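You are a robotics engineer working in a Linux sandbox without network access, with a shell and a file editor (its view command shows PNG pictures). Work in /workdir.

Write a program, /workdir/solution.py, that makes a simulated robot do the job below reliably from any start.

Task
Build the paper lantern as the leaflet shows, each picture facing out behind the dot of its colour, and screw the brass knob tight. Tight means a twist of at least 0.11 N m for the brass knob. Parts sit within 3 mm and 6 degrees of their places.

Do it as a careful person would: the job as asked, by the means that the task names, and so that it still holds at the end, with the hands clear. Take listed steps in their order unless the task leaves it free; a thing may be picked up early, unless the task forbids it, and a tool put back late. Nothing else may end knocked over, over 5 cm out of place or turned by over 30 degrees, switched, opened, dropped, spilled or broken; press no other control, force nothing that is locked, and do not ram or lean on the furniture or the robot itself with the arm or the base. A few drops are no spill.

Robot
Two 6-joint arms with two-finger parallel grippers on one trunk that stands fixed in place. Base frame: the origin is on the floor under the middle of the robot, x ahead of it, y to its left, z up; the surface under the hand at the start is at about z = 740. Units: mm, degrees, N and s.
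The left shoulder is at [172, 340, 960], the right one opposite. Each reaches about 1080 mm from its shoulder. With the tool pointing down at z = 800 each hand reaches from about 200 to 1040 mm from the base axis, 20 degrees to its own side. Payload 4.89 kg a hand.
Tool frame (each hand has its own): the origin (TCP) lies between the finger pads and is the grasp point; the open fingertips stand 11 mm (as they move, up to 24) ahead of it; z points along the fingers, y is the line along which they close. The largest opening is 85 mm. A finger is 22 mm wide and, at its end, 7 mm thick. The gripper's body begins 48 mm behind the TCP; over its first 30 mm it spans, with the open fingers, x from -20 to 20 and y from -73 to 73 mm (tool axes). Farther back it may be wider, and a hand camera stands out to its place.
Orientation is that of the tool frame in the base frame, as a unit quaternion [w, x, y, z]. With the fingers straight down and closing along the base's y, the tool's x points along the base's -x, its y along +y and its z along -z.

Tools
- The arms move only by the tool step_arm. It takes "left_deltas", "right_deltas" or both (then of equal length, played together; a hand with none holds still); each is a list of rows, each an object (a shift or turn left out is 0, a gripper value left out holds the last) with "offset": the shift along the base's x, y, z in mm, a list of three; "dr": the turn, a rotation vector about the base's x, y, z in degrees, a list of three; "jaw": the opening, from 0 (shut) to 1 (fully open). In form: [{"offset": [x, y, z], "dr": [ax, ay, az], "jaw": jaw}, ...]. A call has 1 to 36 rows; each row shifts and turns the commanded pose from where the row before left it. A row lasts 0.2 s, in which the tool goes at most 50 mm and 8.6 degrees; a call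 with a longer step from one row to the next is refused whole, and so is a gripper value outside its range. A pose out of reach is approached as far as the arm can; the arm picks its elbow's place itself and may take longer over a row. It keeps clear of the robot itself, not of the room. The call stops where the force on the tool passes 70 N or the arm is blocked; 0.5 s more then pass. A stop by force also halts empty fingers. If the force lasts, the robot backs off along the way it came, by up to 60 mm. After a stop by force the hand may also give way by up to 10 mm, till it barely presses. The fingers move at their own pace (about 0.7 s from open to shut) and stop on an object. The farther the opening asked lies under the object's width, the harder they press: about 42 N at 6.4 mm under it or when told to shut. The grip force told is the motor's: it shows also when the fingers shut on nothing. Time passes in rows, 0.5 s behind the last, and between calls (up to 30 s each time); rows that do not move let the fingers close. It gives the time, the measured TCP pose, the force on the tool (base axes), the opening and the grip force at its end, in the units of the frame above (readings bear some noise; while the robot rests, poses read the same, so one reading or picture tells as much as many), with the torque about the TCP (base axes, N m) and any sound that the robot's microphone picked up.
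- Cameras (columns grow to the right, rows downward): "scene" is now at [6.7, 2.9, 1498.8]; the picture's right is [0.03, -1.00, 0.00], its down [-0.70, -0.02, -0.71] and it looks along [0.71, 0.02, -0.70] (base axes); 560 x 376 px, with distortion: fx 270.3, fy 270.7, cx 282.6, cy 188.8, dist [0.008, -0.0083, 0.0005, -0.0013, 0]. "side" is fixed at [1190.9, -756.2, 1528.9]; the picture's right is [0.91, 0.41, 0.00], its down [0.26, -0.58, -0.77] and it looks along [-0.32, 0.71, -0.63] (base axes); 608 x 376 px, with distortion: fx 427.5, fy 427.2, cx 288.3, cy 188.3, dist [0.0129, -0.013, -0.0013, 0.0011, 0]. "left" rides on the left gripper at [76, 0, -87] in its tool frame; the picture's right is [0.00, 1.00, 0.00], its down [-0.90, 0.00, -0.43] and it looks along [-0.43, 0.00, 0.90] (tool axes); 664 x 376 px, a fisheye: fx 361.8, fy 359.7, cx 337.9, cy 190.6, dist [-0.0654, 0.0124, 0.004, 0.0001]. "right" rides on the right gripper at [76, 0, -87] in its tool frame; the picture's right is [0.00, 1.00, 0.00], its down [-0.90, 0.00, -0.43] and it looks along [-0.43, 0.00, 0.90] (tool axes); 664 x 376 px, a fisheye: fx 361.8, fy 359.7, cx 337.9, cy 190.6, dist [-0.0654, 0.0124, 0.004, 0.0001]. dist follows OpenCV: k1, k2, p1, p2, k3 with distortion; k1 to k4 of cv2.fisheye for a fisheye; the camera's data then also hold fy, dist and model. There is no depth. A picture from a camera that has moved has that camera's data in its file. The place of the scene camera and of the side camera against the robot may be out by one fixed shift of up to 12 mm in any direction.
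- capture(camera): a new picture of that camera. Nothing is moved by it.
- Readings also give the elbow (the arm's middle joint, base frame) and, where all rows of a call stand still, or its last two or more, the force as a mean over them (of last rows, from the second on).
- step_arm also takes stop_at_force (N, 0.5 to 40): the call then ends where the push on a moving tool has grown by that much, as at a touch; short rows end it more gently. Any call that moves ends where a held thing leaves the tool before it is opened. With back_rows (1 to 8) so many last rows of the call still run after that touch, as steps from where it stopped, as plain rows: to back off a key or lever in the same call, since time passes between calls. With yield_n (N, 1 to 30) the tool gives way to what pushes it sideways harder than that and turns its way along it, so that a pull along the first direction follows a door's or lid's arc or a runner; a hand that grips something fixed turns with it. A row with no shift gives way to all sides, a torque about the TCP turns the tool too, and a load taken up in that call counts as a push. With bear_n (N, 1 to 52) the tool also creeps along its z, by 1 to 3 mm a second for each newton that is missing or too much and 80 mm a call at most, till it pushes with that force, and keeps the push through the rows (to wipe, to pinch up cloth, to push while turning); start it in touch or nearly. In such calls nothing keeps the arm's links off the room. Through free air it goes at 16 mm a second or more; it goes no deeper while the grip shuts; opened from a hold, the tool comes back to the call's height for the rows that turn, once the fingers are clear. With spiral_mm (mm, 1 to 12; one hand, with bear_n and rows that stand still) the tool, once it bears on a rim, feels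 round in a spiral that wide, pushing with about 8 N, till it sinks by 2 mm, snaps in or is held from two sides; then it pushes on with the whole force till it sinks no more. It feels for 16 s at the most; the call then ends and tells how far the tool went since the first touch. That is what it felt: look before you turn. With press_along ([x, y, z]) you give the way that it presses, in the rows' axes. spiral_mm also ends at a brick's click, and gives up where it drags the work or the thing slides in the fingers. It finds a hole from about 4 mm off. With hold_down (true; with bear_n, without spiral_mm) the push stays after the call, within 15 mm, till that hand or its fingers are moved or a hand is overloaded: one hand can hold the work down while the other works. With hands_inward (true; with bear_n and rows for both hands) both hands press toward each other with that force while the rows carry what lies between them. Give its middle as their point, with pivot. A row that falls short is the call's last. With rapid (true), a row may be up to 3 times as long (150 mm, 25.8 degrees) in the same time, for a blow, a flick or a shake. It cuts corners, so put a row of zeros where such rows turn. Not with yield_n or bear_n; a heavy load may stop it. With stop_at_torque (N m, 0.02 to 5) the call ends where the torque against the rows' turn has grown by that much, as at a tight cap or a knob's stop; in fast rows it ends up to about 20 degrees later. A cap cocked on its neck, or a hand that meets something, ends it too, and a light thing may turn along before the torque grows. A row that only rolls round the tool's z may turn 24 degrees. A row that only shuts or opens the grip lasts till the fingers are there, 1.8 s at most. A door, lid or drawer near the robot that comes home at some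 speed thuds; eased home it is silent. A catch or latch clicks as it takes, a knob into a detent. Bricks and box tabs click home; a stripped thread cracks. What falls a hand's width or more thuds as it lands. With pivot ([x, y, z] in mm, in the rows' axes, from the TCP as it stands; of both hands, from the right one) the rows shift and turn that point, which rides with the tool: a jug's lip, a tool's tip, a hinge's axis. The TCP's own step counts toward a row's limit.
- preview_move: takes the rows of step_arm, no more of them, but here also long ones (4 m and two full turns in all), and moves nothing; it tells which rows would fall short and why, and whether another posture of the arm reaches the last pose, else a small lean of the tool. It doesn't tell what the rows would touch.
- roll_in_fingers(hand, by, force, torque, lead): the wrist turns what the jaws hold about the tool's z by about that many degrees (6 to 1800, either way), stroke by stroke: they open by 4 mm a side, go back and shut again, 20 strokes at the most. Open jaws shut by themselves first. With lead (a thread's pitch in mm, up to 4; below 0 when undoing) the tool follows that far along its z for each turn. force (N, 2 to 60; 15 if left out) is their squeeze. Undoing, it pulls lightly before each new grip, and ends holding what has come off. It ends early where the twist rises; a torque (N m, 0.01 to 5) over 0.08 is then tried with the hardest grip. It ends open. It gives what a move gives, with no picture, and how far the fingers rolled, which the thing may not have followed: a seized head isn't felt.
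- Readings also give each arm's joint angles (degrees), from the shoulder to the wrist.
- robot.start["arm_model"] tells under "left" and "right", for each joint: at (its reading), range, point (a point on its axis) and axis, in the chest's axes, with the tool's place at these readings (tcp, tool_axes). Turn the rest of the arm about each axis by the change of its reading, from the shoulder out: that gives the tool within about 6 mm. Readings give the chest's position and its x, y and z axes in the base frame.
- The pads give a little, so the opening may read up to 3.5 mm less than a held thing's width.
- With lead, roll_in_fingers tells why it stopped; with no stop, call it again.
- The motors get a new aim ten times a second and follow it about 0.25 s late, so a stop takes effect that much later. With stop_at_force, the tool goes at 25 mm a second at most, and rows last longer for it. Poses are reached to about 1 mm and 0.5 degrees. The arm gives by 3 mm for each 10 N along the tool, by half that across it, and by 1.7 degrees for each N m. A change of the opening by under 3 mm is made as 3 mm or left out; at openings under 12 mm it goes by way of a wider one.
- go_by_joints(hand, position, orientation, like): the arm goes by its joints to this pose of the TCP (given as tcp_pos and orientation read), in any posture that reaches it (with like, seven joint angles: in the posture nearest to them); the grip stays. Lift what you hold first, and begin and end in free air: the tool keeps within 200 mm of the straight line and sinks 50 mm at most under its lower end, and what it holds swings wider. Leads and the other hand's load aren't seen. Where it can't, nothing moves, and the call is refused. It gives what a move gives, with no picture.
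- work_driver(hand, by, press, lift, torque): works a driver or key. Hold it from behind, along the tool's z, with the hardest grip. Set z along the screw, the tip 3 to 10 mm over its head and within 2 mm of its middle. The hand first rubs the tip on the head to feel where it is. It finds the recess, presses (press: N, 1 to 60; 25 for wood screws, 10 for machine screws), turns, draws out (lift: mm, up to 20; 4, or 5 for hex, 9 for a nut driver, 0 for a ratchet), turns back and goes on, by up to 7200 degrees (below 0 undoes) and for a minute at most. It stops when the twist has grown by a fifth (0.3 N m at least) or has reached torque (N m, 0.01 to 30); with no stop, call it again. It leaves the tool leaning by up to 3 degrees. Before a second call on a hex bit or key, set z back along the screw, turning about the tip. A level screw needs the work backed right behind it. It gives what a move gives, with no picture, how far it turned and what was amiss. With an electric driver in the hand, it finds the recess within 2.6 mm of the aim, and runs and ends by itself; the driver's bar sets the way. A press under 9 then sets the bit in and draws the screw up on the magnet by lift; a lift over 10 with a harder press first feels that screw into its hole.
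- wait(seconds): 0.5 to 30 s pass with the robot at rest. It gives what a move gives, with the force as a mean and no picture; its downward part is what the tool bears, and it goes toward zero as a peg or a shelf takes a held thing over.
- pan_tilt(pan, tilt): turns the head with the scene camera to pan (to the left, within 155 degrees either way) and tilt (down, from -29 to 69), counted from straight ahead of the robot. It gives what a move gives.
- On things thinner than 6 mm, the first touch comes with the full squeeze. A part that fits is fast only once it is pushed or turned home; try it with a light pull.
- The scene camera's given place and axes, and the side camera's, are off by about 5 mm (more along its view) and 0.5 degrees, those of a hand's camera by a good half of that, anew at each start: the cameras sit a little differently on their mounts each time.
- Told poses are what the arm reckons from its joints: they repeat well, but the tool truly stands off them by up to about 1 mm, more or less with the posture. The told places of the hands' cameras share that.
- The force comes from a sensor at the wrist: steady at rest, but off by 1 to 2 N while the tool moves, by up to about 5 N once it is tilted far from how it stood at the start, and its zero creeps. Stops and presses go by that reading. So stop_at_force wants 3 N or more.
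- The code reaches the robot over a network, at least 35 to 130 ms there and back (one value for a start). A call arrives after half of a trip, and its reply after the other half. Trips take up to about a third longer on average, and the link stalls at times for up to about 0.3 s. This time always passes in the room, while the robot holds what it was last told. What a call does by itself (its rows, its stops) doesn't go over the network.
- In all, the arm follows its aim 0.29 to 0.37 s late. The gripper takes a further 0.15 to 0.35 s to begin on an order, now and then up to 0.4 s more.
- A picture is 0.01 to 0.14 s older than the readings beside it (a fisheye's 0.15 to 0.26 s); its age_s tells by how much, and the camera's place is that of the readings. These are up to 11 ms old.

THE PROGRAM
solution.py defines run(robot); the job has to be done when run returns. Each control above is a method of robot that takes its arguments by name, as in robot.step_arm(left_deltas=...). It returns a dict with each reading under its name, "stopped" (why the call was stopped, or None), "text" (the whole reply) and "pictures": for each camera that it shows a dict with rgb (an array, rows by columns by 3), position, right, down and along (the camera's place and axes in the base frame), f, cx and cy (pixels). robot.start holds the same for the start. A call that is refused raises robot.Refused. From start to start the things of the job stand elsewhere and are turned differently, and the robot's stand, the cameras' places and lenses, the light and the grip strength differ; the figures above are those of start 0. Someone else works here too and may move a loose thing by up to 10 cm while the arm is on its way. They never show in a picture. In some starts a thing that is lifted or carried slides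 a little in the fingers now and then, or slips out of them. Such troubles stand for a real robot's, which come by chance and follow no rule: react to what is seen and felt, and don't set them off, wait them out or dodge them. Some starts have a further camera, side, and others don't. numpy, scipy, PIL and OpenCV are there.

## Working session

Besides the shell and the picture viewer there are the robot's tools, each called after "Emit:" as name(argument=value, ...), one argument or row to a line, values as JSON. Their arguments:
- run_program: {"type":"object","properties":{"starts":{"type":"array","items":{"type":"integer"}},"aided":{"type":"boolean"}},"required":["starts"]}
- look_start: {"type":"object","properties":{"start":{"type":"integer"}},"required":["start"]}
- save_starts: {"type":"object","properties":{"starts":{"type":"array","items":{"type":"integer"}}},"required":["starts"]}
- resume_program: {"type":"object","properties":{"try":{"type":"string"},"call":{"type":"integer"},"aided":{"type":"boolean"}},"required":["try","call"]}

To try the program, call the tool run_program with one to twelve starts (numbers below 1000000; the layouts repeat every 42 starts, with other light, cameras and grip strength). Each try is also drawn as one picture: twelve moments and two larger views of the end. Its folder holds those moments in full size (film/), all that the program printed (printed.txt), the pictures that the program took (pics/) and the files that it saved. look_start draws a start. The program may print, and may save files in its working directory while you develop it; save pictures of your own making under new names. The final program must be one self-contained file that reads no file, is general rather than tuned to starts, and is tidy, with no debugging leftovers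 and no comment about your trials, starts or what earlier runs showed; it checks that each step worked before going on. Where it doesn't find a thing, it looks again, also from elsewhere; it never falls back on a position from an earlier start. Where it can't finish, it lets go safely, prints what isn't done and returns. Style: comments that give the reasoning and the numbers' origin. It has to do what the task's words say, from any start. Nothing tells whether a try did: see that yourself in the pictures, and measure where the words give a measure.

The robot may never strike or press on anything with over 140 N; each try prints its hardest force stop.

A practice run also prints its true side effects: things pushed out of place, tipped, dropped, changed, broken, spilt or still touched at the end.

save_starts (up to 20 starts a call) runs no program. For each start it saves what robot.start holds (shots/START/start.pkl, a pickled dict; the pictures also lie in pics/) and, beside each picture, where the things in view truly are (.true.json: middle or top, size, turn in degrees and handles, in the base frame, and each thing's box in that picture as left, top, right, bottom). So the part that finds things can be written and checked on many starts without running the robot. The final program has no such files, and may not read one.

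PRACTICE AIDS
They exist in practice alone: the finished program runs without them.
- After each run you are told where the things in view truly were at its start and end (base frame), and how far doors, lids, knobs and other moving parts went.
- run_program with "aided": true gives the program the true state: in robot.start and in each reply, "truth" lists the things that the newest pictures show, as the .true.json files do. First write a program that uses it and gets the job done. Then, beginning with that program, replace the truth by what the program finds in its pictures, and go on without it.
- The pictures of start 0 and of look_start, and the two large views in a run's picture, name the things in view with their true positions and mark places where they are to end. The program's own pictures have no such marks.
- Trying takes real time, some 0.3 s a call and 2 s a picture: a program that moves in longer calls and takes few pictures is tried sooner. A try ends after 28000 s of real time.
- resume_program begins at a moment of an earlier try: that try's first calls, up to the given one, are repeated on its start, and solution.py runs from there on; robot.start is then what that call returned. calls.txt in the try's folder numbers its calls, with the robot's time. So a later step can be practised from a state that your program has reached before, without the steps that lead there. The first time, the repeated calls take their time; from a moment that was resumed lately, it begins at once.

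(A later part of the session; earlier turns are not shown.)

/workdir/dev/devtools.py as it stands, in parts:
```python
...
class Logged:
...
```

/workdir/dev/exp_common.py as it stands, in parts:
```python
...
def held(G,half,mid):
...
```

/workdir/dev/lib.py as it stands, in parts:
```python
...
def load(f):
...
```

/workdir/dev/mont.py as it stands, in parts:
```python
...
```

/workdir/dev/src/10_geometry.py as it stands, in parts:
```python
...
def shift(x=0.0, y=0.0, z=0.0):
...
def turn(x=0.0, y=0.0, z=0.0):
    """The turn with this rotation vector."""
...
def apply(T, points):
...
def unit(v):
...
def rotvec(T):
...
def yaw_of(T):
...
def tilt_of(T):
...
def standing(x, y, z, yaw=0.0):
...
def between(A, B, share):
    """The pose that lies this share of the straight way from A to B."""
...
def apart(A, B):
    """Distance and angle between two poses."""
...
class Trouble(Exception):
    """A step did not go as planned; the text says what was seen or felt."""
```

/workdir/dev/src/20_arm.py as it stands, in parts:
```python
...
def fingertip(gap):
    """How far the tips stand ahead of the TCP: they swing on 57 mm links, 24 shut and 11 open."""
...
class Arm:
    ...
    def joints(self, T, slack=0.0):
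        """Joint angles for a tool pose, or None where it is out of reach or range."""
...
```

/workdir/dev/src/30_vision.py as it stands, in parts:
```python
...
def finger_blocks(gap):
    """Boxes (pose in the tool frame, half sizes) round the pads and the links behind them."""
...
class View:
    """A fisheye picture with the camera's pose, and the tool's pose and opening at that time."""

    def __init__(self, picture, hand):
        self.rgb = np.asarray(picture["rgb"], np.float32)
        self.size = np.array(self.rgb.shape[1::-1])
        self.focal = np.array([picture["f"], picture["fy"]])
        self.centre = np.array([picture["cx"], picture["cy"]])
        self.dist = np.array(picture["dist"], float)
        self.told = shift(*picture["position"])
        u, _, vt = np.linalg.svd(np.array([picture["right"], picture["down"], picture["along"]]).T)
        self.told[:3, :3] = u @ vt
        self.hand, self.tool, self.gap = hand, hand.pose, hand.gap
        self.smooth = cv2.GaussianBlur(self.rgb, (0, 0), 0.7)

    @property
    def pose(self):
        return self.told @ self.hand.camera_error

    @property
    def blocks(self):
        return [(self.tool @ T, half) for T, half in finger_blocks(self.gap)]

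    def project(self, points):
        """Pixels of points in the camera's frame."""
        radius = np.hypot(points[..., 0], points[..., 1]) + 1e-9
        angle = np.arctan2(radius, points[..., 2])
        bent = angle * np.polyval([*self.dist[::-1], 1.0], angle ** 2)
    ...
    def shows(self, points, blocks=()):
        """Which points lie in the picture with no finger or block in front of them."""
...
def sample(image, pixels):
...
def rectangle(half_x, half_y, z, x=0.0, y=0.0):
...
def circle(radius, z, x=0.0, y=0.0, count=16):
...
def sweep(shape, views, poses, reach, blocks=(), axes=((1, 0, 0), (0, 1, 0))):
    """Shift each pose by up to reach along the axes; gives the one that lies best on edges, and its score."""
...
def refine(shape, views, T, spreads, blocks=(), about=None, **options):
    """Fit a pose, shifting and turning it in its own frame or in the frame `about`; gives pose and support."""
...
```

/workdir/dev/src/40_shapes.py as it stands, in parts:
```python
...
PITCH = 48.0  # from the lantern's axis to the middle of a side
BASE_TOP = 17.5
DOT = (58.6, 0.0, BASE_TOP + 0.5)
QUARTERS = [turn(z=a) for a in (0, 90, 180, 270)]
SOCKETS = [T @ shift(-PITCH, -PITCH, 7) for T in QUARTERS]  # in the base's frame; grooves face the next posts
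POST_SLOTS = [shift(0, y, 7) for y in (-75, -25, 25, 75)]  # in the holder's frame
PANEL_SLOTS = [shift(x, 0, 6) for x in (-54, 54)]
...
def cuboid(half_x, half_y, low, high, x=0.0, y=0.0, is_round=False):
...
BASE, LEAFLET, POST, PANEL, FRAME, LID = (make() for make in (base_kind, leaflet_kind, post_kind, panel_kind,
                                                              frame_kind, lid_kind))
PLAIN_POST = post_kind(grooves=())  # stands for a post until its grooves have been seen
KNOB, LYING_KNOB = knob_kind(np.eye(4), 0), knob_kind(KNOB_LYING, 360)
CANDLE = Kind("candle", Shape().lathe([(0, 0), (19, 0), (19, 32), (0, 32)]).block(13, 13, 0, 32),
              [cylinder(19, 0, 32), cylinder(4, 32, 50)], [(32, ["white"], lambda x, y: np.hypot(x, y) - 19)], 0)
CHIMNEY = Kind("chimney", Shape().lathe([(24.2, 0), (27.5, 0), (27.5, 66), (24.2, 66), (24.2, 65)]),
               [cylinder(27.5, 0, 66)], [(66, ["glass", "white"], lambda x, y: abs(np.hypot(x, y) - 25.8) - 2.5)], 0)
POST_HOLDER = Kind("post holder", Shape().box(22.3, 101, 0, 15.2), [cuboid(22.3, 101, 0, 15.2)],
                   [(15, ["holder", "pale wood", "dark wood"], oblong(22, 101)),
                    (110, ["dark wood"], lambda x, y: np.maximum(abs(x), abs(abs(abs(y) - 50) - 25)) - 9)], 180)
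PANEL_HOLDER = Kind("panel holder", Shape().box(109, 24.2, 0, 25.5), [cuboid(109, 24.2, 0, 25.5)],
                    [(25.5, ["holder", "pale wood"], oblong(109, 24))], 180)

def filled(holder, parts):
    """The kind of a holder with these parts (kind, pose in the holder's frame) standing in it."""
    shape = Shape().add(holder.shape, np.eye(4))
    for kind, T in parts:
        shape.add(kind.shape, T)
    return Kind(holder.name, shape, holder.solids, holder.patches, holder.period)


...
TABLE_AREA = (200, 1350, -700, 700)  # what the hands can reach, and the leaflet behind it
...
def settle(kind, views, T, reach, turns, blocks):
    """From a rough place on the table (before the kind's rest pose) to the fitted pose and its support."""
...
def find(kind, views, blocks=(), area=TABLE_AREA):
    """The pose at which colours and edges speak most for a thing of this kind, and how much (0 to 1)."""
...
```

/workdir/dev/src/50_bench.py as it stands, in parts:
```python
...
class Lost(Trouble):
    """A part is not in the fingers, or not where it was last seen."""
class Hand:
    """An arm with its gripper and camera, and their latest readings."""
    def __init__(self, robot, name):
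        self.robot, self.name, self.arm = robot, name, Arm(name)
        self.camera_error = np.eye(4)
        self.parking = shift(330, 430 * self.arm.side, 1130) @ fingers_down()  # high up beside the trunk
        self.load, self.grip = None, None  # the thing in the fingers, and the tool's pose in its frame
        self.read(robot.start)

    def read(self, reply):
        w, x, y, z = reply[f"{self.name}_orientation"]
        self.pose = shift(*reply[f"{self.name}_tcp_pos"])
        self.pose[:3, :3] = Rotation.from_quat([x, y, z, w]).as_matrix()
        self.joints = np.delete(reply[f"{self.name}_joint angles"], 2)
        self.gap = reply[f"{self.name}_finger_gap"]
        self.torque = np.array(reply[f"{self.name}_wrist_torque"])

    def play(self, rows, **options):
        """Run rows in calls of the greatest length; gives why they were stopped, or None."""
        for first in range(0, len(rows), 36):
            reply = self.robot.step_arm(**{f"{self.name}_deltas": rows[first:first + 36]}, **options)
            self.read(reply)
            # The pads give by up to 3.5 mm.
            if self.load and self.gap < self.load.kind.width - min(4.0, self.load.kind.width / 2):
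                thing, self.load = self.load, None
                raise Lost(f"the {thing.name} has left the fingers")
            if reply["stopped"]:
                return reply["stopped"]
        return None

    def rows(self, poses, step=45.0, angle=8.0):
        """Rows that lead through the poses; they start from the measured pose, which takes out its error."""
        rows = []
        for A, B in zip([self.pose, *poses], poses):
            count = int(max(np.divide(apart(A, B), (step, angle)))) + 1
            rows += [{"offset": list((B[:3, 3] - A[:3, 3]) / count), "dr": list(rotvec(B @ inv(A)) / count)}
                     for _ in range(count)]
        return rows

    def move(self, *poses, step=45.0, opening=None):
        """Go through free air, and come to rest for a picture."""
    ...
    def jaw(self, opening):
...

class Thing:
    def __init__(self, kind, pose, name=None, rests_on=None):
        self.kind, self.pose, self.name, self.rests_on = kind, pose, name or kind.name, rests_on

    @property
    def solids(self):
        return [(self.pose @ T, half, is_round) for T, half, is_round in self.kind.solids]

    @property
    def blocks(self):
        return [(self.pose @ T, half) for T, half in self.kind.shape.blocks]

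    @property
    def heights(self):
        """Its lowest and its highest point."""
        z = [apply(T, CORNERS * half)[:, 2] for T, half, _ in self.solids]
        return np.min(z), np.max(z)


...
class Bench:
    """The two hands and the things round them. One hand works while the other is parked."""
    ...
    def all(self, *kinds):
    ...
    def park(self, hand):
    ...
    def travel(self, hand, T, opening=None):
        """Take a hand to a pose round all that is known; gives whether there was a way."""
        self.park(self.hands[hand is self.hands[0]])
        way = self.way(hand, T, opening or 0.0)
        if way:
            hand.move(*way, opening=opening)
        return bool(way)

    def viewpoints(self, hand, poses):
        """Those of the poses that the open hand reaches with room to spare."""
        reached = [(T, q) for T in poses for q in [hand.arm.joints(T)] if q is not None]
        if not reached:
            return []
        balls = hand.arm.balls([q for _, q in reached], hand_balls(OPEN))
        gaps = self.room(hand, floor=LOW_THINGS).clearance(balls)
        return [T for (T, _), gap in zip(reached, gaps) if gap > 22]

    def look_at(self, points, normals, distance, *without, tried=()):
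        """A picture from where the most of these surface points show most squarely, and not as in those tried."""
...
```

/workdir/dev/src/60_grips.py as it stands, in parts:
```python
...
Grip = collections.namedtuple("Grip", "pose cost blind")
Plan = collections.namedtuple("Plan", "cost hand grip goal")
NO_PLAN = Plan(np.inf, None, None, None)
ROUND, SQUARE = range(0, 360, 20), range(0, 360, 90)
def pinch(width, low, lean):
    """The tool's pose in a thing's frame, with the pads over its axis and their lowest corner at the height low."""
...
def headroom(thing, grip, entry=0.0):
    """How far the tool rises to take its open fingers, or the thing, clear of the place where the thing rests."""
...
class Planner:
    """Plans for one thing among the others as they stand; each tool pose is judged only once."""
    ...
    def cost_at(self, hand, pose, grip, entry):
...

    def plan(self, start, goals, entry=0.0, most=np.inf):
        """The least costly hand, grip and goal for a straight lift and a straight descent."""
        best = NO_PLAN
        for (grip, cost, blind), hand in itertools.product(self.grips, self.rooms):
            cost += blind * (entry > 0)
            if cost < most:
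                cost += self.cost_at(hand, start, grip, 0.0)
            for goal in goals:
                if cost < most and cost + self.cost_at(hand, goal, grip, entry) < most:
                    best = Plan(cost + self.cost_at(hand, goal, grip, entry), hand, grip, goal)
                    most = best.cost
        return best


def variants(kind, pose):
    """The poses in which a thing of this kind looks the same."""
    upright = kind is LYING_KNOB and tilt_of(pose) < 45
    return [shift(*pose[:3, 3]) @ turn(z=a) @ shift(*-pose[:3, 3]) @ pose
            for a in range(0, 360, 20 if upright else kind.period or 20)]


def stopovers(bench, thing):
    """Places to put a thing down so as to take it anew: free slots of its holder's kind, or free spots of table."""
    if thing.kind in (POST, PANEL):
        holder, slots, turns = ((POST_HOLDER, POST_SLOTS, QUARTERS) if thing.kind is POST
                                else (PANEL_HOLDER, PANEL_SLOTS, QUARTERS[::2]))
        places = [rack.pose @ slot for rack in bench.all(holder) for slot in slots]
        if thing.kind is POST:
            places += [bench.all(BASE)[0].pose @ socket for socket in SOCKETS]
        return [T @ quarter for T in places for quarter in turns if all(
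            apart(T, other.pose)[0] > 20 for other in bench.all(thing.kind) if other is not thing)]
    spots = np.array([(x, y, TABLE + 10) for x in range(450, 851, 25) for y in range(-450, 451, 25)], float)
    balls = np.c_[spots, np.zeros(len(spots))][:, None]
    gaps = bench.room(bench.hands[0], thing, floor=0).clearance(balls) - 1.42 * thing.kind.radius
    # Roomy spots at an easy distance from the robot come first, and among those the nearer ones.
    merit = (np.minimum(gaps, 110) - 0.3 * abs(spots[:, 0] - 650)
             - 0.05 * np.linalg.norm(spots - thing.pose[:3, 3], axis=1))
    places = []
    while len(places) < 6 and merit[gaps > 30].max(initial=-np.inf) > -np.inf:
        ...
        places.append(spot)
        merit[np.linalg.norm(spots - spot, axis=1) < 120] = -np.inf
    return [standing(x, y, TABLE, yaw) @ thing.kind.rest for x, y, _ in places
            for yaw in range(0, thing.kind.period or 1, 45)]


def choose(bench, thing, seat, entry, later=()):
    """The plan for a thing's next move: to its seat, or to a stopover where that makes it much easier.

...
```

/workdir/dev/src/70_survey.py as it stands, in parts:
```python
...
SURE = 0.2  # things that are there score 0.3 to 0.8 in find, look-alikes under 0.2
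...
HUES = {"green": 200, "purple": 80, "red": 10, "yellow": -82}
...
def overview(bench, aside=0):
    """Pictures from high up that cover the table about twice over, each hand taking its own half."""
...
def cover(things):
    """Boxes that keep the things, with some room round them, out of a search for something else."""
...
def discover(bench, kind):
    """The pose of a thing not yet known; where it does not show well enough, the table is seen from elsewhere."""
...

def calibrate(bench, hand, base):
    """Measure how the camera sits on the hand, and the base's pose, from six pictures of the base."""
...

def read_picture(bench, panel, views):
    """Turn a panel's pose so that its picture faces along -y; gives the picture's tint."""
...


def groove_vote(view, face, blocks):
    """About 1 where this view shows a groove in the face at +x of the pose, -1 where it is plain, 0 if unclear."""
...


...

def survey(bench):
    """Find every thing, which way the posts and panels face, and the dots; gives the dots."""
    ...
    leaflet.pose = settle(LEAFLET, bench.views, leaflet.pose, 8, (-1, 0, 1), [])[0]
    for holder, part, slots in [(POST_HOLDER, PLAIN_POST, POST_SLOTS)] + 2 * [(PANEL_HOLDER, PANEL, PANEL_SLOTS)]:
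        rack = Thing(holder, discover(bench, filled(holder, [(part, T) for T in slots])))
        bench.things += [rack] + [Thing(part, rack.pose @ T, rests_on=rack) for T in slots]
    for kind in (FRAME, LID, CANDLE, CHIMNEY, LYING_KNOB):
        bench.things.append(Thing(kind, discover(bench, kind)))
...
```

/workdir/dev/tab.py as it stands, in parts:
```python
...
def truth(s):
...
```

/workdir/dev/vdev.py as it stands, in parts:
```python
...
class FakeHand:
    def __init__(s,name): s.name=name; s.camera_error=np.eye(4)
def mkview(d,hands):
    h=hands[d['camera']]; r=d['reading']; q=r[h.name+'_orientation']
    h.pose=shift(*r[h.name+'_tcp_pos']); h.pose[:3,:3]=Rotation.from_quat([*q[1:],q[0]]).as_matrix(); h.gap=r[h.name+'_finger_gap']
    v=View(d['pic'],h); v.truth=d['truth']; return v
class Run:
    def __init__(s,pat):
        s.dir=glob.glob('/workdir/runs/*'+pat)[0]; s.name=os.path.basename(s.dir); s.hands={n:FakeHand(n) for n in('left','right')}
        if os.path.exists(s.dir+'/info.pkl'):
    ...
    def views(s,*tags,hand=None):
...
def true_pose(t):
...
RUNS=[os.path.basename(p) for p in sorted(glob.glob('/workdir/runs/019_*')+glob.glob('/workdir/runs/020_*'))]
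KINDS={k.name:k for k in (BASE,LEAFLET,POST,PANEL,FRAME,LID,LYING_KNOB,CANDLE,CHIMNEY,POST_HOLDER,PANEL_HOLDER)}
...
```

```bash
cd /workdir/dev; python3 - <<'E'
p='/workdir/dev/src/70_survey.py'; s=open(p).read()
a=s.index('def groove_vote'); b=s.index('def survey(')
s=s[:a]+'''def dark_line(view, face, blocks):
    """For the post's face at +x of this pose: how much darker (log) a line near its middle is, and its width in pixels."""
    points = apply(face, [[(9, y, z) for y in range(-7, 8)] for z in range(30, 119, 4)])
    seen = view.shows(points.reshape(-1, 3), blocks).reshape(points.shape[:2]).all(1)
    if seen.sum() < 6 or (view.pose[:3, 3] - points[0, 0]) @ face[:3, 0] < 0:
        return 0.0, 0.0
    pixels = view.pixels(points[seen])
    profile = np.median(sample(view.tints, pixels)[..., 2], 0)
    across = unit(pixels[-1, 7] - pixels[0, 7])[::-1] * [1, -1]
    return (max(min(profile[:k].max(), profile[k + 1:].max()) - profile[k] for k in range(4, 11)),
            np.median(abs((pixels[:, -1] - pixels[:, 0]) @ across)))


def read_grooves(bench, post, views):
    """Turn a post's pose so that its grooves face along x and y. Of two opposite faces just one has a groove."""
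    blocks, lines, tried, fresh = bench.blocks(post), np.zeros((4, 2)), [], list(views)
    for _ in range(7):
        for view in fresh:
            pose, _ = sweep(post.kind.shape, [view], [post.pose], 4, blocks)
            pose, support = refine(post.kind.shape, [view], pose, [1, 1, 0, 0, 0, 1], blocks)
            if support > 0.55:
                lines = np.maximum(lines, [dark_line(view, pose @ T, blocks) for T in QUARTERS])
        # The grain of a plain face makes lines up to 0.24. A groove makes 0.4 and more, unless lit from the front.
        darkness, width = lines.T
        way = np.diff(-np.maximum(darkness, 0.24).reshape(2, 2), axis=0)[0]
        if abs(way).min() > 0.15:
            post.kind, post.pose = POST, post.pose @ turn(z=np.degrees(np.arctan2(*np.sign(way)[::-1])) - 45)
            return
        unclear = [k for k in range(4) if abs(way[k % 2]) <= 0.15]
        faces = [post.pose @ QUARTERS[k] for k in [k for k in unclear if width[k] < 12] or unclear]
        points = np.concatenate([apply(face, [(9.5, 0, z) for z in range(30, 119, 20)]) for face in faces])
        fresh = [bench.look_at(points, np.repeat(np.array(faces)[:, :3, 0], 5, 0), 210, tried=tried)]
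        tried += fresh
        views += fresh
    raise Trouble("a post's grooves cannot be made out")


'''+s[b:]
s=s.replace("way = np.diff(-np.maximum(darkness, 0.24).reshape(2, 2), axis=0)[0]","way = np.maximum(darkness[:2], 0.24) - np.maximum(darkness[2:], 0.24)")
open(p,'w').write(s)
E
cat > /tmp/t3.py <<'E'
exec(open('/workdir/dev/vdev.py').read())
class FB(Bench):
    def __init__(s): s.things=[]
res=collections.defaultdict(list); rng=np.random.default_rng(0)
for name in RUNS:
    r=Run(name); b=FB()
    for t in r.things:
        for k,K in KINDS.items():
            if t['name'].endswith(k): b.things.append(Thing(K,true_pose(t),t['name']))
    for v in r.views('*'):
        if v.tag.startswith(('survey','calib','scene')): continue
        xy=np.array(v.tag.split()[-2:],float); th=min([t for t in b.things if v.tag.startswith(t.name)],key=lambda t:np.linalg.norm(t.pose[:2,3]-xy))
        K=th.kind; rest=th.pose@inv(K.rest); bl=b.blocks(th); turns=(-4,0,4) if K.period else (0,)
        P,su=settle(K,[v],shift(*rng.normal(0,2,2))@rest@turn(z=rng.normal(0,1.5)),8,turns,bl)
        D=inv(rest)@P@inv(K.rest)
        f=[settle(K,[v],shift(*(K.radius+35)*unit(rng.normal(0,1,2)))@rest,8,turns,bl)[1] for _ in range(2)]
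        g=[settle(K,[v],shift(*25*unit(rng.normal(0,1,2)))@rest,8,turns,bl)[1] for _ in range(2)]
        res[K.name].append((su,max(f),max(g),np.linalg.norm(D[:2,3]),abs(yaw_of(D))))
for k,a in res.items():
    a=np.array(a); print(k,len(a),'true',np.percentile(a[:,0],[0,10,50]),'far',np.percentile(a[:,1],[50,90,100]),'25mm',np.percentile(a[:,2],[50,90,100]),'err',np.percentile(a[:,3],[50,100]),np.percentile(a[:,4],[50,100]))
E
sed -i "s/r.views('\*')/[v for n,t in r.info['tags'].items() if not t.startswith(('survey','calib','scene','side')) for v in [r.view(n)] if not setattr(v,'tag',t)]/" /tmp/t3.py; python3 /tmp/t3.py
```

```text
knob 12 true [0.64 0.67 0.72] far [0.11 0.21 0.36] 25mm [0.28 0.37 0.38] err [0.59 1.37] [0.36 1.58]
candle 11 true [0.81 0.83 0.88] far [0.17 0.2  0.23] 25mm [0.18 0.22 0.24] err [0.63 1.31] [0.67 2.62]
lid 12 true [0.86 0.87 0.89] far [0.11 0.15 0.2 ] 25mm [0.34 0.38 0.4 ] err [0.72 1.72] [0.17 0.71]
chimney 12 true [0.08 0.9  0.92] far [0.14 0.2  0.2 ] 25mm [0.13 0.18 0.19] err [0.63 4.41] [0.53 2.26]
post 48 true [0.7  0.8  0.86] far [0.31 0.66 0.86] 25mm [0.5  0.59 0.66] err [0.62 1.71] [0.34 6.78]
panel 45 true [0.55 0.78 0.88] far [0.15 0.43 0.77] 25mm [0.46 0.78 0.85] err [0.97 5.62] [0.34 1.67]
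frame 8 true [0.86 0.88 0.95] far [0.31 0.47 0.48] 25mm [0.47 0.52 0.52] err [0.43 1.77] [0.5  0.63]
```

```bash
cd /workdir/dev; python3 - <<'E'
p='/workdir/dev/src/50_bench.py'; s=open(p).read()
s=s.replace('''        self.camera_error = np.eye(4)
        self.parking''','''        self.camera_error = np.eye(4)
        self.correction = np.eye(4)  # of the told poses, which are off by up to 1 mm with the posture
        self.parking''')
s=s.replace('''        self.pose = shift(*reply[f"{self.name}_tcp_pos"])
        self.pose[:3, :3] = Rotation.from_quat([x, y, z, w]).as_matrix()
''','''        self.told = shift(*reply[f"{self.name}_tcp_pos"])
        self.told[:3, :3] = Rotation.from_quat([x, y, z, w]).as_matrix()
''')
s=s.replace('''    def play(self, rows''','''    @property
    def pose(self):
        return self.correction @ self.told

    def play(self, rows''')
s=s.replace('''            # The pads give by up to 3.5 mm.
            if self.load and self.gap < self.load.kind.width - min(4.0, self.load.kind.width / 2):
                thing, self.load = self.load, None
                raise Lost(f"the {thing.name} has left the fingers")
''','''            if self.load:
                self.load.pose = self.pose @ inv(self.grip)
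                if not self.holds(self.load):
                    thing, self.load = self.load, None
                    raise Lost(f"the {thing.name} has left the fingers")
''')
s=s.replace('''    def rows(self, poses''','''    def holds(self, thing):
        """Whether the opening is the thing's width; the pads give by up to 3.5 mm."""
        return -min(3.8, thing.kind.width / 2) < self.gap - thing.kind.width < 2.5

    def rows(self, poses''')
s=s.replace('''class Thing:
    def __init__(self, kind, pose, name=None, rests_on=None):
        self.kind, self.pose, self.name, self.rests_on = kind, pose, name or kind.name, rests_on
''','''# Where a thing can be put: its pose there, how deep it sinks into the fit, and the things that form the fit.
Place = collections.namedtuple("Place", "pose entry supports")


class Thing:
    def __init__(self, kind, pose, place=None):
        self.kind, self.pose, self.name = kind, pose, kind.name
        self.place = place or Place(pose, 0.0, ())
''')
s=s.replace('''        self.park(self.hands[hand is self.hands[0]])
        way =''','''        self.park(self.hands[hand is self.hands[0]])
        hand.correction = np.eye(4)
        way =''')
s=s.replace("if gap > 22]","if gap > 25]")
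open(p,'w').write(s)

p='/workdir/dev/src/30_vision.py'; s=open(p).read()
s=s.replace('''        self.hand, self.tool, self.gap = hand, hand.pose, hand.gap
''','''        self.hand, self.tool, self.gap, self.correction = hand, hand.told, hand.gap, hand.correction
''').replace("return self.told @ self.hand.camera_error","return self.correction @ self.told @ self.hand.camera_error")
s=s.replace("[(self.tool @ T, half) for T, half in finger_blocks(self.gap)]","[(self.correction @ self.tool @ T, half) for T, half in finger_blocks(self.gap)]")
s=s.replace("with the camera's pose, and the tool's pose and opening at that time","with the told poses of camera and tool, and the opening at that time")
open(p,'w').write(s)

p='/workdir/dev/vdev.py'; s=open(p).read()
s=s.replace("s.camera_error=np.eye(4)\n","s.camera_error=np.eye(4); s.correction=np.eye(4)\n").replace("h.pose=shift","h.told=h.pose=shift")
open(p,'w').write(s)

p='/workdir/dev/src/40_shapes.py'; s=open(p).read()
s=s.replace('''

def filled(''','''# For each holder: the parts that it takes, its slots and their depth.
HOLDERS = {POST_HOLDER: (POST, POST_SLOTS, 8.2), PANEL_HOLDER: (PANEL, PANEL_SLOTS, 19.5)}


def filled(''')
s=s.replace("BASE_TOP = 17.5\n","BASE_TOP = 17.5\nSOCKET_DEPTH = 10.5\n")
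open(p,'w').write(s)

p='/workdir/dev/src/70_survey.py'; s=open(p).read()
s=s.replace('''    for holder, part, slots in [(POST_HOLDER, PLAIN_POST, POST_SLOTS)] + 2 * [(PANEL_HOLDER, PANEL, PANEL_SLOTS)]:
        rack = Thing(holder, discover(bench, filled(holder, [(part, T) for T in slots])))
        bench.things += [rack] + [Thing(part, rack.pose @ T, rests_on=rack) for T in slots]
''','''    for kind, part in ((POST_HOLDER, PLAIN_POST), (PANEL_HOLDER, PANEL), (PANEL_HOLDER, PANEL)):
        holder = Thing(kind, discover(bench, filled(kind, [(part, T) for T in HOLDERS[kind][1]])))
        bench.things += [holder] + [Thing(part, place.pose, place) for place in slots_of(holder)]
''')
open(p,'w').write(s)

p='/workdir/dev/src/60_grips.py'; s=open(p).read()
s=s.replace('''Plan = collections.namedtuple("Plan", "cost hand grip goal")
NO_PLAN = Plan(np.inf, None, None, None)''','''Plan = collections.namedtuple("Plan", "cost hand grip goal place")
NO_PLAN = Plan(np.inf, None, None, None, None)''')
a=s.index('    def plan(self'); b=s.index('def variants')
s=s[:a]+'''    def plan(self, start, place, most=np.inf):
        """The least costly hand, grip and goal for a straight lift from one place and a straight descent into another."""
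        best, goals = NO_PLAN, variants(self.kind, place)
        for (grip, cost, blind), hand in itertools.product(self.grips, self.rooms):
            cost += blind * (place.entry > 0)
            if cost < most:
                cost += self.cost_at(hand, start.pose, grip, start.entry)
            for goal in goals:
                if cost < most and cost + self.cost_at(hand, goal, grip, place.entry) < most:
                    best = Plan(cost + self.cost_at(hand, goal, grip, place.entry), hand, grip, goal, place)
                    most = best.cost
        return best


'''+s[b:]
s=s.replace('''def variants(kind, pose):
    """The poses in which a thing of this kind looks the same."""
    upright =''','''def variants(kind, place):
    """The poses in a place in which a thing of this kind looks the same."""
    pose = place.pose
    upright =''')
a=s.index('def stopovers'); b=s.index('    spots = np.array([(x, y, TABLE')
s=s[:a]+'''def slots_of(holder):
    _, slots, depth = HOLDERS[holder.kind]
    return [Place(holder.pose @ T, depth, (holder,)) for T in slots]


def sockets_of(base):
    return [Place(base.pose @ T, SOCKET_DEPTH, (base,)) for T in SOCKETS]


def stopovers(bench, thing):
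    """Places to put a thing down so as to take it anew: free slots and sockets, or free spots of table."""
    if thing.kind in (POST, PANEL):
        places = [place for holder in bench.all(*HOLDERS) if HOLDERS[holder.kind][0] is thing.kind
                  for place in slots_of(holder)] + sockets_of(*bench.all(BASE)) * (thing.kind is POST)
        return [place._replace(pose=place.pose @ T) for place in places
                for T in (QUARTERS if thing.kind is POST else QUARTERS[::2])
                if all(apart(place.pose, other.pose)[0] > 20 for other in bench.all(thing.kind) if other is not thing)]
'''+s[b:]
s=s.replace('''    return [standing(x, y, TABLE, yaw) @ thing.kind.rest for x, y, _ in places
''','''    return [Place(standing(x, y, TABLE, yaw) @ thing.kind.rest, 0.0, ()) for x, y, _ in places
''')
a=s.index('def choose')
s=s[:a]+'''def choose(bench, thing, seat, later=()):
    """The plan for a thing's next move: to its seat, or to a stopover where that makes it much easier.

    later holds the things that will stand in the lantern by the time this one goes in."""
    now, start = Planner(bench, thing), thing.place._replace(pose=thing.pose)
    bench.things += later
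    then, places = Planner(bench, thing), stopovers(bench, thing)
    del bench.things[len(bench.things) - len(later):]
    best = then.plan(start, seat)
    most = best.cost - 6  # a second pick is worth as much as a lean of 50 degrees
    for place in places:
        second = then.plan(place, seat, most)
        if second.hand:
            first = now.plan(start, place, most - second.cost)
            if first.hand:
                best, most = first, first.cost + second.cost - 0.5
    return best
'''
open(p,'w').write(s)
E
cat > src/75_watch.py <<'E'
# ----------------------------------------------------------------------------
# Keeping track of things at close range
# ----------------------------------------------------------------------------

SEEN = 0.56  # close up, 0.65 and more of a thing's outline lies on edges; 0.5 at most where it is not there


def group_of(bench, thing):
    """The things that move as one with this one, the leading one first, and the kind that they form."""
    holders = [support for support in thing.place.supports if support.kind in HOLDERS]
    if not holders:
        return [thing], thing.kind
    holder = holders[0]
    parts = [part for part in bench.things if holder in part.place.supports]
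    return [holder, *parts], filled(holder.kind, [(part.kind, inv(holder.pose) @ part.pose) for part in parts])


def move_group(group, pose):
    motion = pose @ inv(group[0].pose)
    for thing in group:
        thing.pose = motion @ thing.pose


def confirm(bench, thing, view, reach):
    """Measure the pose of a resting thing anew; raises Lost where the view does not show it there."""
    group, kind = group_of(bench, thing)
    turns = (0, -4, 4) if kind.period and kind.radius < 50 else (0,)
    pose, support = settle(kind, [view], group[0].pose @ inv(kind.rest), reach, turns, bench.blocks(*group))
    if support > SEEN:
        move_group(group, pose)
    if support > SEEN and len(group) > 1:
        # A part has about a millimetre of play in its slot.
        thing.pose, support = refine(thing.kind.shape, [view], thing.pose, [0.7, 0.7, 0, 0.5, 0.5, 1.5],
                                     bench.blocks(thing))
    if support <= SEEN:
        raise Lost(f"the {thing.name} is not where it was")


def search(bench, thing):
    """Find a thing that has been moved: round its last place first, then all over the table."""
    group, kind = group_of(bench, thing)
    others = [other for other in bench.things if other not in group]
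    x, y = group[0].pose[:2, 3]
    reach = 130 + kind.radius  # it may have been moved by 100 mm
    bench.unknown = [cuboid(reach, reach, TABLE, TABLE + np.ptp(thing.heights) + 10, x, y, is_round=True)]
    around = np.array([point for radius in (50, 110) for point in circle(radius, TABLE + 5, x, y)])
    views = []
    for attempt in range(6):
        if attempt < 4:
            views.append(bench.look_at(around, UP, 330, *group, tried=views))
            area = x - reach, x + reach, y - reach, y + reach
        else:
            views += overview(bench, 70 * (attempt - 4))
            area = TABLE_AREA
        pose, score = find(kind, views, cover(others), area)
        if score > SURE and attempt > 0:
            move_group(group, pose)
            bench.unknown = []
            return
    raise Trouble(f"the {thing.name} is nowhere to be seen")


def look_at_lantern(bench, hand):
    """A picture whose pose, and with it the hand's, is corrected by where it shows the fixed base."""
    view, (base,) = hand.look(), bench.all(BASE)
    seen, _ = refine(BASE.shape, [view], base.pose, [1.2, 1.2, 1, 0.15, 0.15, 0.2], bench.blocks(base),
                     reaches=(4, 3, 2, 1.5))
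    view.correction = hand.correction = base.pose @ inv(seen) @ hand.correction
    if hand.load:
        hand.load.pose = hand.pose @ inv(hand.grip)
    return view


def better_fit(shape, views, T, guesses, reach, spreads, blocks, about=None, **options):
    """Fit from the expected pose and from the best one nearby; the second has to be clearly better to count."""
    near = refine(shape, views, T, spreads, blocks, about)
    far = refine(shape, views, sweep(shape, views, guesses, reach, blocks, **options)[0], spreads, blocks, about)
    return far if far[1] > near[1] + 0.04 else near


def follow(bench, part, views):
    """Measure a built-in part anew, which may have shifted within its play; gives whether it was seen."""
    spreads = [0.7, 0.7, 0.2, 0.5, 0.5, 2] if part.kind in (POST, PANEL) else [1.5, 1.5, 0.5, 0.5, 0.5, 1.5]
    pose, support = better_fit(part.kind.shape, views, part.pose, [part.pose], 5, spreads, bench.blocks(part))
    if support > SEEN:
        part.pose = pose
    return support > SEEN


def measure_grip(bench, hand, view):
    """Measure how the held thing sits: it can slide along the pads and turn between them."""
    thing = hand.load
    pads = hand.pose @ shift(z=fingertip(hand.gap) - 9)
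    guesses = [pads @ turn(y=a) @ inv(pads) @ thing.pose for a in (0, -3, 3, -6, 6, -9, 9, -12, 12)]
    pose, support = better_fit(thing.kind.shape, [view], thing.pose, guesses, 10, [0.7, 0.5, 0.7, 0.7, 1, 0.7],
                               bench.blocks(thing), pads, axes=(pads[:3, 0], pads[:3, 2]))
    if support > 0.45:
        thing.pose, hand.grip = pose, inv(pose) @ hand.pose


def sway(place, before):
    """The level motion that takes a place's mouth along with its supports, from their poses `before`."""
    old, new = [], []
    for support, pose in zip(place.supports, before):
        height = place.pose[2, 3] + place.entry - pose[2, 3]
        corners = rectangle(support.kind.radius, support.kind.radius, height)
        old += list(apply(pose, corners) @ [1, 1j, 0])
        new += list(apply(support.pose, corners) @ [1, 1j, 0])
    middle, moved = np.mean(old), np.mean(new)
    angle = np.angle(np.sum((np.array(new) - moved) * np.conj(np.array(old) - middle)), deg=True)
    return standing(moved.real, moved.imag, 0, angle) @ shift(-middle.real, -middle.imag)
E
cat > src/80_moves.py <<'E'
# ----------------------------------------------------------------------------
# Taking and placing
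# ----------------------------------------------------------------------------

TOUCH = 4.0  # N; the force reading is off by up to 2 N while the tool moves
# The tightest fit, panel in groove, has 0.6 mm of play to each side: taps 0.9 mm apart cannot miss it.
TAPS = sorted(itertools.product(0.9 * np.arange(-2, 3), repeat=2), key=lambda tap: np.hypot(tap[0], 1.1 * tap[1]))[:21]


def take(bench, thing, plan):
    """Pick a thing up and lift it clear, looking at it on the way down."""
    hand, kind = plan.hand, thing.kind
    rise = headroom(thing, plan.grip)
    if not bench.travel(hand, shift(z=rise) @ thing.pose @ plan.grip, kind.opening):
        raise Trouble(f"there is no free way to the {thing.name}")
    confirm(bench, thing, hand.look(), 8)
    hand.move(shift(z=rise - 2) @ thing.pose @ plan.grip)
    if hand.feel(shift(z=3) @ thing.pose @ plan.grip, 5, 1.5 * TOUCH):
        raise Lost(f"the fingers met something on their way to the {thing.name}")
    confirm(bench, thing, hand.look(), 4)
    hand.move(thing.pose @ plan.grip)
    # The closing pads centre the thing and square it up; the other errors stay in the grip.
    error = inv(thing.pose @ plan.grip) @ hand.pose
    hand.jaw(kind.shut)
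    if not hand.holds(thing):
        raise Lost(f"the fingers closed to {hand.gap:.0f} mm, not on the {thing.name}")
    hand.load, hand.grip = thing, plan.grip @ shift(error[0, 3], 0, error[2, 3]) @ turn(y=rotvec(error)[1])
    rise = headroom(thing, plan.grip, thing.place.entry)
    if hand.feel(shift(z=rise) @ thing.pose @ hand.grip, 5, 20):
        raise Trouble(f"the {thing.name} does not come free")
    thing.place = Place(thing.pose, 0.0, ())


def aim(bench, hand, place, goal):
    """Look at the held thing and at its place; gives the pose in which it should meet the place's mouth."""
    in_lantern = any(support.kind not in HOLDERS for support in place.supports)
    view = look_at_lantern(bench, hand) if in_lantern else hand.look()
    measure_grip(bench, hand, view)
    before = [support.place.pose if in_lantern else support.pose for support in place.supports]
    for support in place.supports:
        if support.kind in HOLDERS:
            confirm(bench, support, view, 4)
        elif support.kind is not BASE:
            follow(bench, support, [view])
    return sway(place, before) @ goal if place.supports else goal


def feel_in(hand, mouth, goal, entry):
    """Lower the held thing through the mouth of its place; gives whether it came to rest all the way down."""
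    def lower(pose, height, step, force):
        return hand.feel(shift(z=height) @ pose @ hand.grip, step, force)

    # Each short step takes out the error that the one before has left.
    if entry and any(lower(mouth, entry + height, step, TOUCH) for height, step in ((5, 5), (3.5, 1), (2, 1), (-3, 1))):
        return False
    if hand.load.pose[2, 3] - goal[2, 3] > 12:
        lower(goal, 4, 5, 3 * TOUCH)  # grooves rub
    for _ in range(2):
        lower(goal, -3, 1, 1.5 * TOUCH)
        if hand.load.pose[2, 3] - goal[2, 3] < 2.5:
            return True
    return False


def let_go(hand):
    """Open the fingers and rise clear of what they held."""
    thing, hand.load = hand.load, None
    hand.jaw(thing.kind.opening)
    hand.rise(headroom(thing, hand.grip))


def put(bench, hand, place, goal):
    """Carry the held thing to a place, feel it in and let go."""
    thing = hand.load
    if not bench.travel(hand, shift(z=headroom(Thing(thing.kind, goal), hand.grip, place.entry)) @ goal @ hand.grip):
        raise Trouble(f"there is no free way for the {thing.name}")
    for count, (a, b) in enumerate(TAPS[:1] + TAPS):
        if count % 5 == 1 or not count:
            mouth = aim(bench, hand, place, goal)
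        # Along its own plane a panel is led by the posts' tapered tops, so its second search is a turn.
        tap = shift(y=a) @ (turn(z=np.degrees(b / PITCH)) if thing.kind is PANEL else shift(b))
        if feel_in(hand, mouth @ tap, goal @ tap, place.entry):
            let_go(hand)
            thing.pose, thing.place = goal, place._replace(pose=goal)
            return
        hand.rise(goal[2, 3] + place.entry + 7 - thing.pose[2, 3])
    raise Trouble(f"the {thing.name} does not go in")


def recover(bench, hand, thing, trouble, origin):
    """After a failed move: put a held thing back, or find one that is lost."""
    if hand.load:
        try:
            put(bench, hand, origin, origin.pose)
        except Lost as further:
            trouble = further
    if isinstance(trouble, Lost):
        hand.rise(max(thing.heights[1] + 50 - hand.pose[2, 3], 20))
        search(bench, thing)


def install(bench, thing, seat, later=()):
    """Bring a thing to its seat and see that it stands there. With `later`, only as far as a stopover."""
    for _ in range(8):
        plan = choose(bench, thing, seat, later)
        if not plan.hand:
            raise Trouble(f"no hand can bring the {thing.name} to its place")
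        if later and plan.place is seat:
            return
        origin = thing.place._replace(pose=thing.pose)
        try:
            take(bench, thing, plan)
            put(bench, plan.hand, plan.place, plan.goal)
            if plan.place is seat:
                view = look_at_lantern(bench, plan.hand)
                for support in seat.supports:
                    if support.kind is not BASE:
                        follow(bench, support, [view])
                if not follow(bench, thing, [view]):
                    raise Lost(f"the {thing.name} is not seen in its place")
                return
        except Trouble as trouble:
            print(f"Trying again: {trouble}.")
            recover(bench, plan.hand, thing, trouble, origin)
    raise Trouble(f"the {thing.name} could not be put in")
E
cat > src/85_knob.py <<'E'
# ----------------------------------------------------------------------------
# Screwing the knob on
# ----------------------------------------------------------------------------

THREAD, TURNS = 1.0, 6  # mm a turn, and turns from the thread's start to the lid, as measured
TIGHT = 0.16  # N m: the 0.11 that is asked, and a margin for the reading


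def wrist_stroke(bench, knob):
    """A hand, and its grips from the start to the end of a clockwise stroke round the lantern's axis.

    A stroke of 120 degrees at most lets each new grip centre the lantern in another direction."""
    planner, axis, options = Planner(bench, knob), knob.place.pose @ shift(z=-THREAD * TURNS), []
    for hand, lean, span, first in itertools.product(bench.hands, range(0, 36, 5), (120, 90, 60), range(0, 360, 15)):
        grips = [turn(z=a) @ pinch(KNOB.width, 3, lean) for a in np.arange(first, first - span - 1, -7.5)]
        costs = [planner.cost_at(hand, axis, grip, 0.0) for grip in grips[::2]]
        if max(costs) < np.inf and np.abs(np.diff([hand.arm.joints(axis @ grip) for grip in grips[::2]], axis=0)).max() < 40:
            options.append((max(costs) + (lean / 20) ** 2 + 240 / span, hand, [axis @ grip for grip in grips]))
    if not options:
        raise Trouble("no hand can turn the knob")
    return min(options, key=lambda option: option[0])[1:]


def tighten(hand, stroke):
    """Go on along a stroke in small steps; gives whether the twist has reached its measure."""
    here = np.argmin([apart(hand.pose, T)[1] for T in stroke])
    twists = [0.0]
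    for A, B in zip(stroke[here:], stroke[here + 1:]):
        for share in (0.25, 0.5, 0.75, 1.0):
            hand.play(hand.rows([shift(z=-0.5) @ between(A, B, share)]) + [{}])
            twists.append(hand.torque[2])
            # The twist stays level over some 10 degrees and then rises steeply.
            if abs(twists[-1]) > 2 * TIGHT or np.abs(twists[-3:]).min() > TIGHT:
                return True
    return False


def screw(bench, knob):
    """Turn the knob from above, stroke by stroke, until it is tight."""
    knob.kind = KNOB
    hand, stroke = wrist_stroke(bench, knob)
    if not bench.travel(hand, shift(z=headroom(knob, inv(knob.pose) @ stroke[0])) @ stroke[0], KNOB.opening):
        raise Trouble("there is no free way to the knob")
    if not follow(bench, knob, [look_at_lantern(bench, hand)]):
        raise Lost("the knob does not stand on the lid")
    aside = shift(*(knob.pose - knob.place.pose)[:2, 3])
    if hand.feel(aside @ stroke[0], 5, TOUCH):
        raise Lost("the fingers met something on their way to the knob")
    for _ in range(int(1.6 * TURNS * 360 / (7.5 * (len(stroke) - 1)))):
        hand.jaw(KNOB.shut)
        if not hand.holds(knob):
            raise Lost("the knob does not stand on the lid")
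        # The hand sinks a little more than the thread, which presses the knob on with about 2 N.
        sinking = [shift(z=-z) @ T for z, T in zip(np.linspace(0, 1, len(stroke)), stroke)]
        tight = hand.play(hand.rows(sinking[1:]), stop_at_torque=TIGHT / 2) and tighten(hand, stroke)
        hand.jaw(KNOB.opening)
        if tight:
            knob.pose = knob.place.pose @ shift(z=-THREAD * TURNS)
            hand.rise(60)
            return
        here = np.argmin([apart(hand.pose, T)[1] for T in stroke])
        hand.move(*stroke[here::-1])
    raise Trouble("the knob turns without getting tight")
E
cat > src/89_job.py <<'E'
# ----------------------------------------------------------------------------
# The job
# ----------------------------------------------------------------------------

def build(bench, dots, done):
    """The leaflet's steps. Heights and the depths of the fits are from the kit's measured sizes."""
    base, candle, chimney, frame, lid, knob = (bench.all(kind)[0] for kind in (
        BASE, CANDLE, CHIMNEY, FRAME, LID, LYING_KNOB))
    posts, panels = bench.all(POST), {panel.name.split()[0]: panel for panel in bench.all(PANEL)}
    sockets = sorted(sockets_of(base), key=lambda place: -place.pose[0, 3])  # the near posts would be in the way
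    sides = {colour: base.pose @ dots[colour] @ turn(z=90) @ shift(0, -PITCH, BASE_TOP) for colour in HUES}
    top = {frame: Place(base.pose @ shift(z=128), 9.0, tuple(posts)),
           lid: Place(base.pose @ shift(z=131.5), 7.0, (frame,)),
           knob: Place(base.pose @ shift(z=163), 4.0, (lid,))}

    def step(thing, seat):
        if thing not in done:
            install(bench, thing, seat)
            done.append(thing)

    # A part that the grown lantern would put out of reach is fetched nearer while it can be.
    later = [Thing(POST, place.pose) for place in sockets] + [Thing(PANEL, pose) for pose in sides.values()]
    for thing, seat in top.items():
        if not done:
            install(bench, thing, seat, later)
        later = later + [Thing(thing.kind, seat.pose)]
    for thing in (candle, chimney):
        step(thing, Place(base.pose @ shift(z=BASE_TOP), 8.0, (base,)))
    for socket in sockets[sum(post in done for post in posts):]:
        step(min((post for post in posts if post not in done),
                 key=lambda post: Planner(bench, post).plan(post.place._replace(pose=post.pose), socket).cost), socket)
    for colour in ("green", "purple", "red", "yellow"):
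        beside = sorted(posts, key=lambda post: apart(post.pose, sides[colour])[0])[:2]
        step(panels[colour], Place(sides[colour], 110.5, tuple(beside)))
    for thing, seat in top.items():
        step(thing, seat)
    screw(bench, knob)


def run(robot):
    bench, done = Bench(robot), []
    try:
        build(bench, survey(bench), done)
        print("The lantern is built and its knob is tight.")
    except (Trouble, robot.Refused) as trouble:
        print(f"Not finished: {trouble}. Put in so far: {', '.join(thing.name for thing in done) or 'nothing'}.")
    for hand in bench.hands:
        bench.park(hand)
E
cat > main.py <<'E'
"""Development driver: the real sources, plus logging, checkpoints and comparison with the truth."""
import sys,glob,pickle,time,os,traceback,json
sys.path.insert(0,'/workdir/dev')
for _f in sorted(glob.glob('/workdir/dev/src/[1-8]*.py')): exec(compile(open(_f).read(),_f,'exec'))
from devtools import Logged
np.set_printoptions(precision=1,suppress=True,linewidth=170)
exec(open('/workdir/dev/hooks.py').read())
E
cat > hooks.py <<'E'
CFG=json.load(open('/workdir/dev/cfg.json'))
R=None; STATE={}
def log(*a):
    R.log.write(' '.join(str(x) for x in a)+'\n'); R.log.flush()
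def six(D): return '(%.1f %.1f %.1f|%.1f %.1f %.1f)'%(*D[:3,3],*rotvec(D))
KN={k:v for k,v in list(globals().items()) if isinstance(v,Kind)}; NK={v:k for k,v in KN.items()}
def truth_of(thing):
    c=[t for t in R.seen if t['name'].endswith(thing.name.split()[-1] if 'holder' not in thing.name else thing.name)]
    if not c: return 'T-'
    t=min(c,key=lambda t:np.linalg.norm(np.array(t['centre'][:2])-thing.pose[:2,3]))
    h={'post':65,'panel':53.8,'frame':5.2,'lid':17.5,'knob':16.5,'candle':25,'chimney':33}.get(thing.kind.name,0)
    return 'T[%s d%s yaw %s/%.0f tilt %s/%.1f]'%(t['name'].split()[0],apply(thing.pose,(0,0,h))-t['centre'],t['yaw'],yaw_of(thing.pose),t['tilt'],tilt_of(thing.pose))
def dump(bench):
    ix=lambda t:bench.things.index(t)
    return dict(things=[(NK[t.kind],t.pose,t.name,t.place.pose,t.place.entry,[ix(s) for s in t.place.supports]) for t in bench.things],walls=bench.walls,
        cam=[h.camera_error for h in bench.hands],corr=[h.correction for h in bench.hands],load=[(ix(h.load),h.grip) if h.load else None for h in bench.hands],
        dots=STATE.get('dots'),done=[ix(t) for t in STATE.get('done',[])],n=R.n)
def restore(bench,d):
    bench.things=[Thing(KN[k],p) for k,p,*_ in d['things']]; bench.walls=d['walls']
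    for t,(k,p,n,pp,e,s) in zip(bench.things,d['things']): t.name=n; t.place=Place(pp,e,tuple(bench.things[i] for i in s))
    for h,c,k,l in zip(bench.hands,d['cam'],d['corr'],d['load']):
        h.camera_error=c; h.correction=k
        if l: h.load,h.grip=bench.things[l[0]],l[1]
def wrap(name,before=None,after=None):
    f=globals()[name]
    def g(*a,**k):
        t0=time.process_time(); pre=before(*a,**k) if before else None
        try: r=f(*a,**k)
        except Trouble as e: log('   !!',name,type(e).__name__,e); raise
        if after: after(r,pre,time.process_time()-t0,*a,**k)
        return r
    globals()[name]=g
SUP=[]
wrap('refine',after=lambda r,p,dt,*a,**k:SUP.append(r[1]))
def sup():
    s='sup '+' '.join('%.2f'%x for x in SUP[-3:]); SUP.clear(); return s
wrap('find',after=lambda r,p,dt,kind,*a,**k:log('   find',kind.name,r[0][:3,3],'%.0f score %.2f %.1fs'%(yaw_of(r[0]),r[1],dt)))
wrap('calibrate',after=lambda r,p,dt,b,h,base:log('   cal',h.name,len(r),six(h.camera_error),six(base.pose)))
wrap('read_grooves',after=lambda r,p,dt,b,t,v:log('   grooves',t.pose[:3,3],'%.0f'%yaw_of(t.pose),len(v)))
wrap('read_picture',after=lambda r,p,dt,b,t,v:log('   picture',t.pose[:3,3],'%.0f'%yaw_of(t.pose),np.round(r*100),len(v)))
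wrap('choose',after=lambda p,_,dt,b,t,seat,later=():log('== choose',t.name,t.pose[:3,3],'later' if later else '',p.hand and '%s lean %.0f cost %.1f %s'%(p.hand.name,np.degrees(np.arcsin(-p.grip[2,0])),p.cost,'SEAT' if p.place is seat else p.goal[:3,3]),'%.1fs'%dt))
wrap('confirm',lambda b,t,v,r:(SUP.clear(),t.pose)[1],lambda r,p,dt,b,t,v,_:log('   confirm',t.name,six(inv(p)@t.pose),sup(),truth_of(t)))
wrap('follow',lambda b,t,v:(SUP.clear(),t.pose)[1],lambda r,p,dt,b,t,v:log('   follow',t.name,r,'moved',six(inv(p)@t.pose),'off',six(inv(t.place.pose)@t.pose),sup(),truth_of(t)))
wrap('measure_grip',lambda b,h,v:(SUP.clear(),h.grip)[1],lambda r,p,dt,b,h,v:log('   grip',h.load.name,six(p@inv(h.grip)),sup(),truth_of(h.load)))
def _lal(v,p,dt,b,h):
    log('   lantern',six(inv(b.all(BASE)[0].pose)@h.correction@b.all(BASE)[0].pose),sup()); pickle.dump(dump(b),open('cap/%04d.state'%R.n,'wb'))
wrap('look_at_lantern',lambda *a:SUP.clear(),_lal)
_feel=Hand.feel
def feel(s,T,step,force):
    r=_feel(s,T,step,force)
    if s.load: log('      tip err',six(inv(T@inv(s.grip))@s.load.pose))
    return r
Hand.feel=feel
_look=Hand.look
def look(s):
    v=_look(s)
    if STATE.get('dots'): pickle.dump(dump(STATE['bench']),open('cap/%04d.state'%R.n,'wb'))
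    return v
Hand.look=look
def checkpoint(bench,*a,**k):
    h=bench.hands[0]; h.play([{}]); pickle.dump(dump(bench),open('state_%04d.pkl'%R.n,'wb')); log('CHECKPOINT',R.n)
if CFG.get('checkpoints'): wrap('install',checkpoint); wrap('screw',checkpoint)
_survey=survey
def survey(bench):
    STATE['bench']=bench
    if CFG.get('resume'):
        d=pickle.load(open(glob.glob('/workdir/runs/'+CFG['resume'])[0],'rb')); restore(bench,d); R.n=d['n']; STATE['dots']=d['dots']; STATE['done0']=[bench.things[i] for i in d['done']]
    else: STATE['dots']=_survey(bench)
    return STATE['dots']
_build=build
def build(bench,dots,done):
    STATE['done']=done; done+=STATE.get('done0',[]); return _build(bench,dots,done)
_run=run
def run(robot):
    global R
    R=Logged(robot,False); t0=time.time()
    if CFG.get('patch'): exec(open(CFG['patch']).read(),globals())
    try: _run(R)
    except Exception: print(traceback.format_exc()[-1500:])
    print('calls',R.n,'clock %.0f real %.0f cpu %.0f'%(R.last['clock'],time.time()-t0,time.process_time()))
E
echo '{"checkpoints":true}' > cfg.json; echo "exec(open('/workdir/dev/main.py').read())" > ../solution.py; python3 -c "exec(open('/workdir/dev/main.py').read())"
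```

```text
(no output)
```

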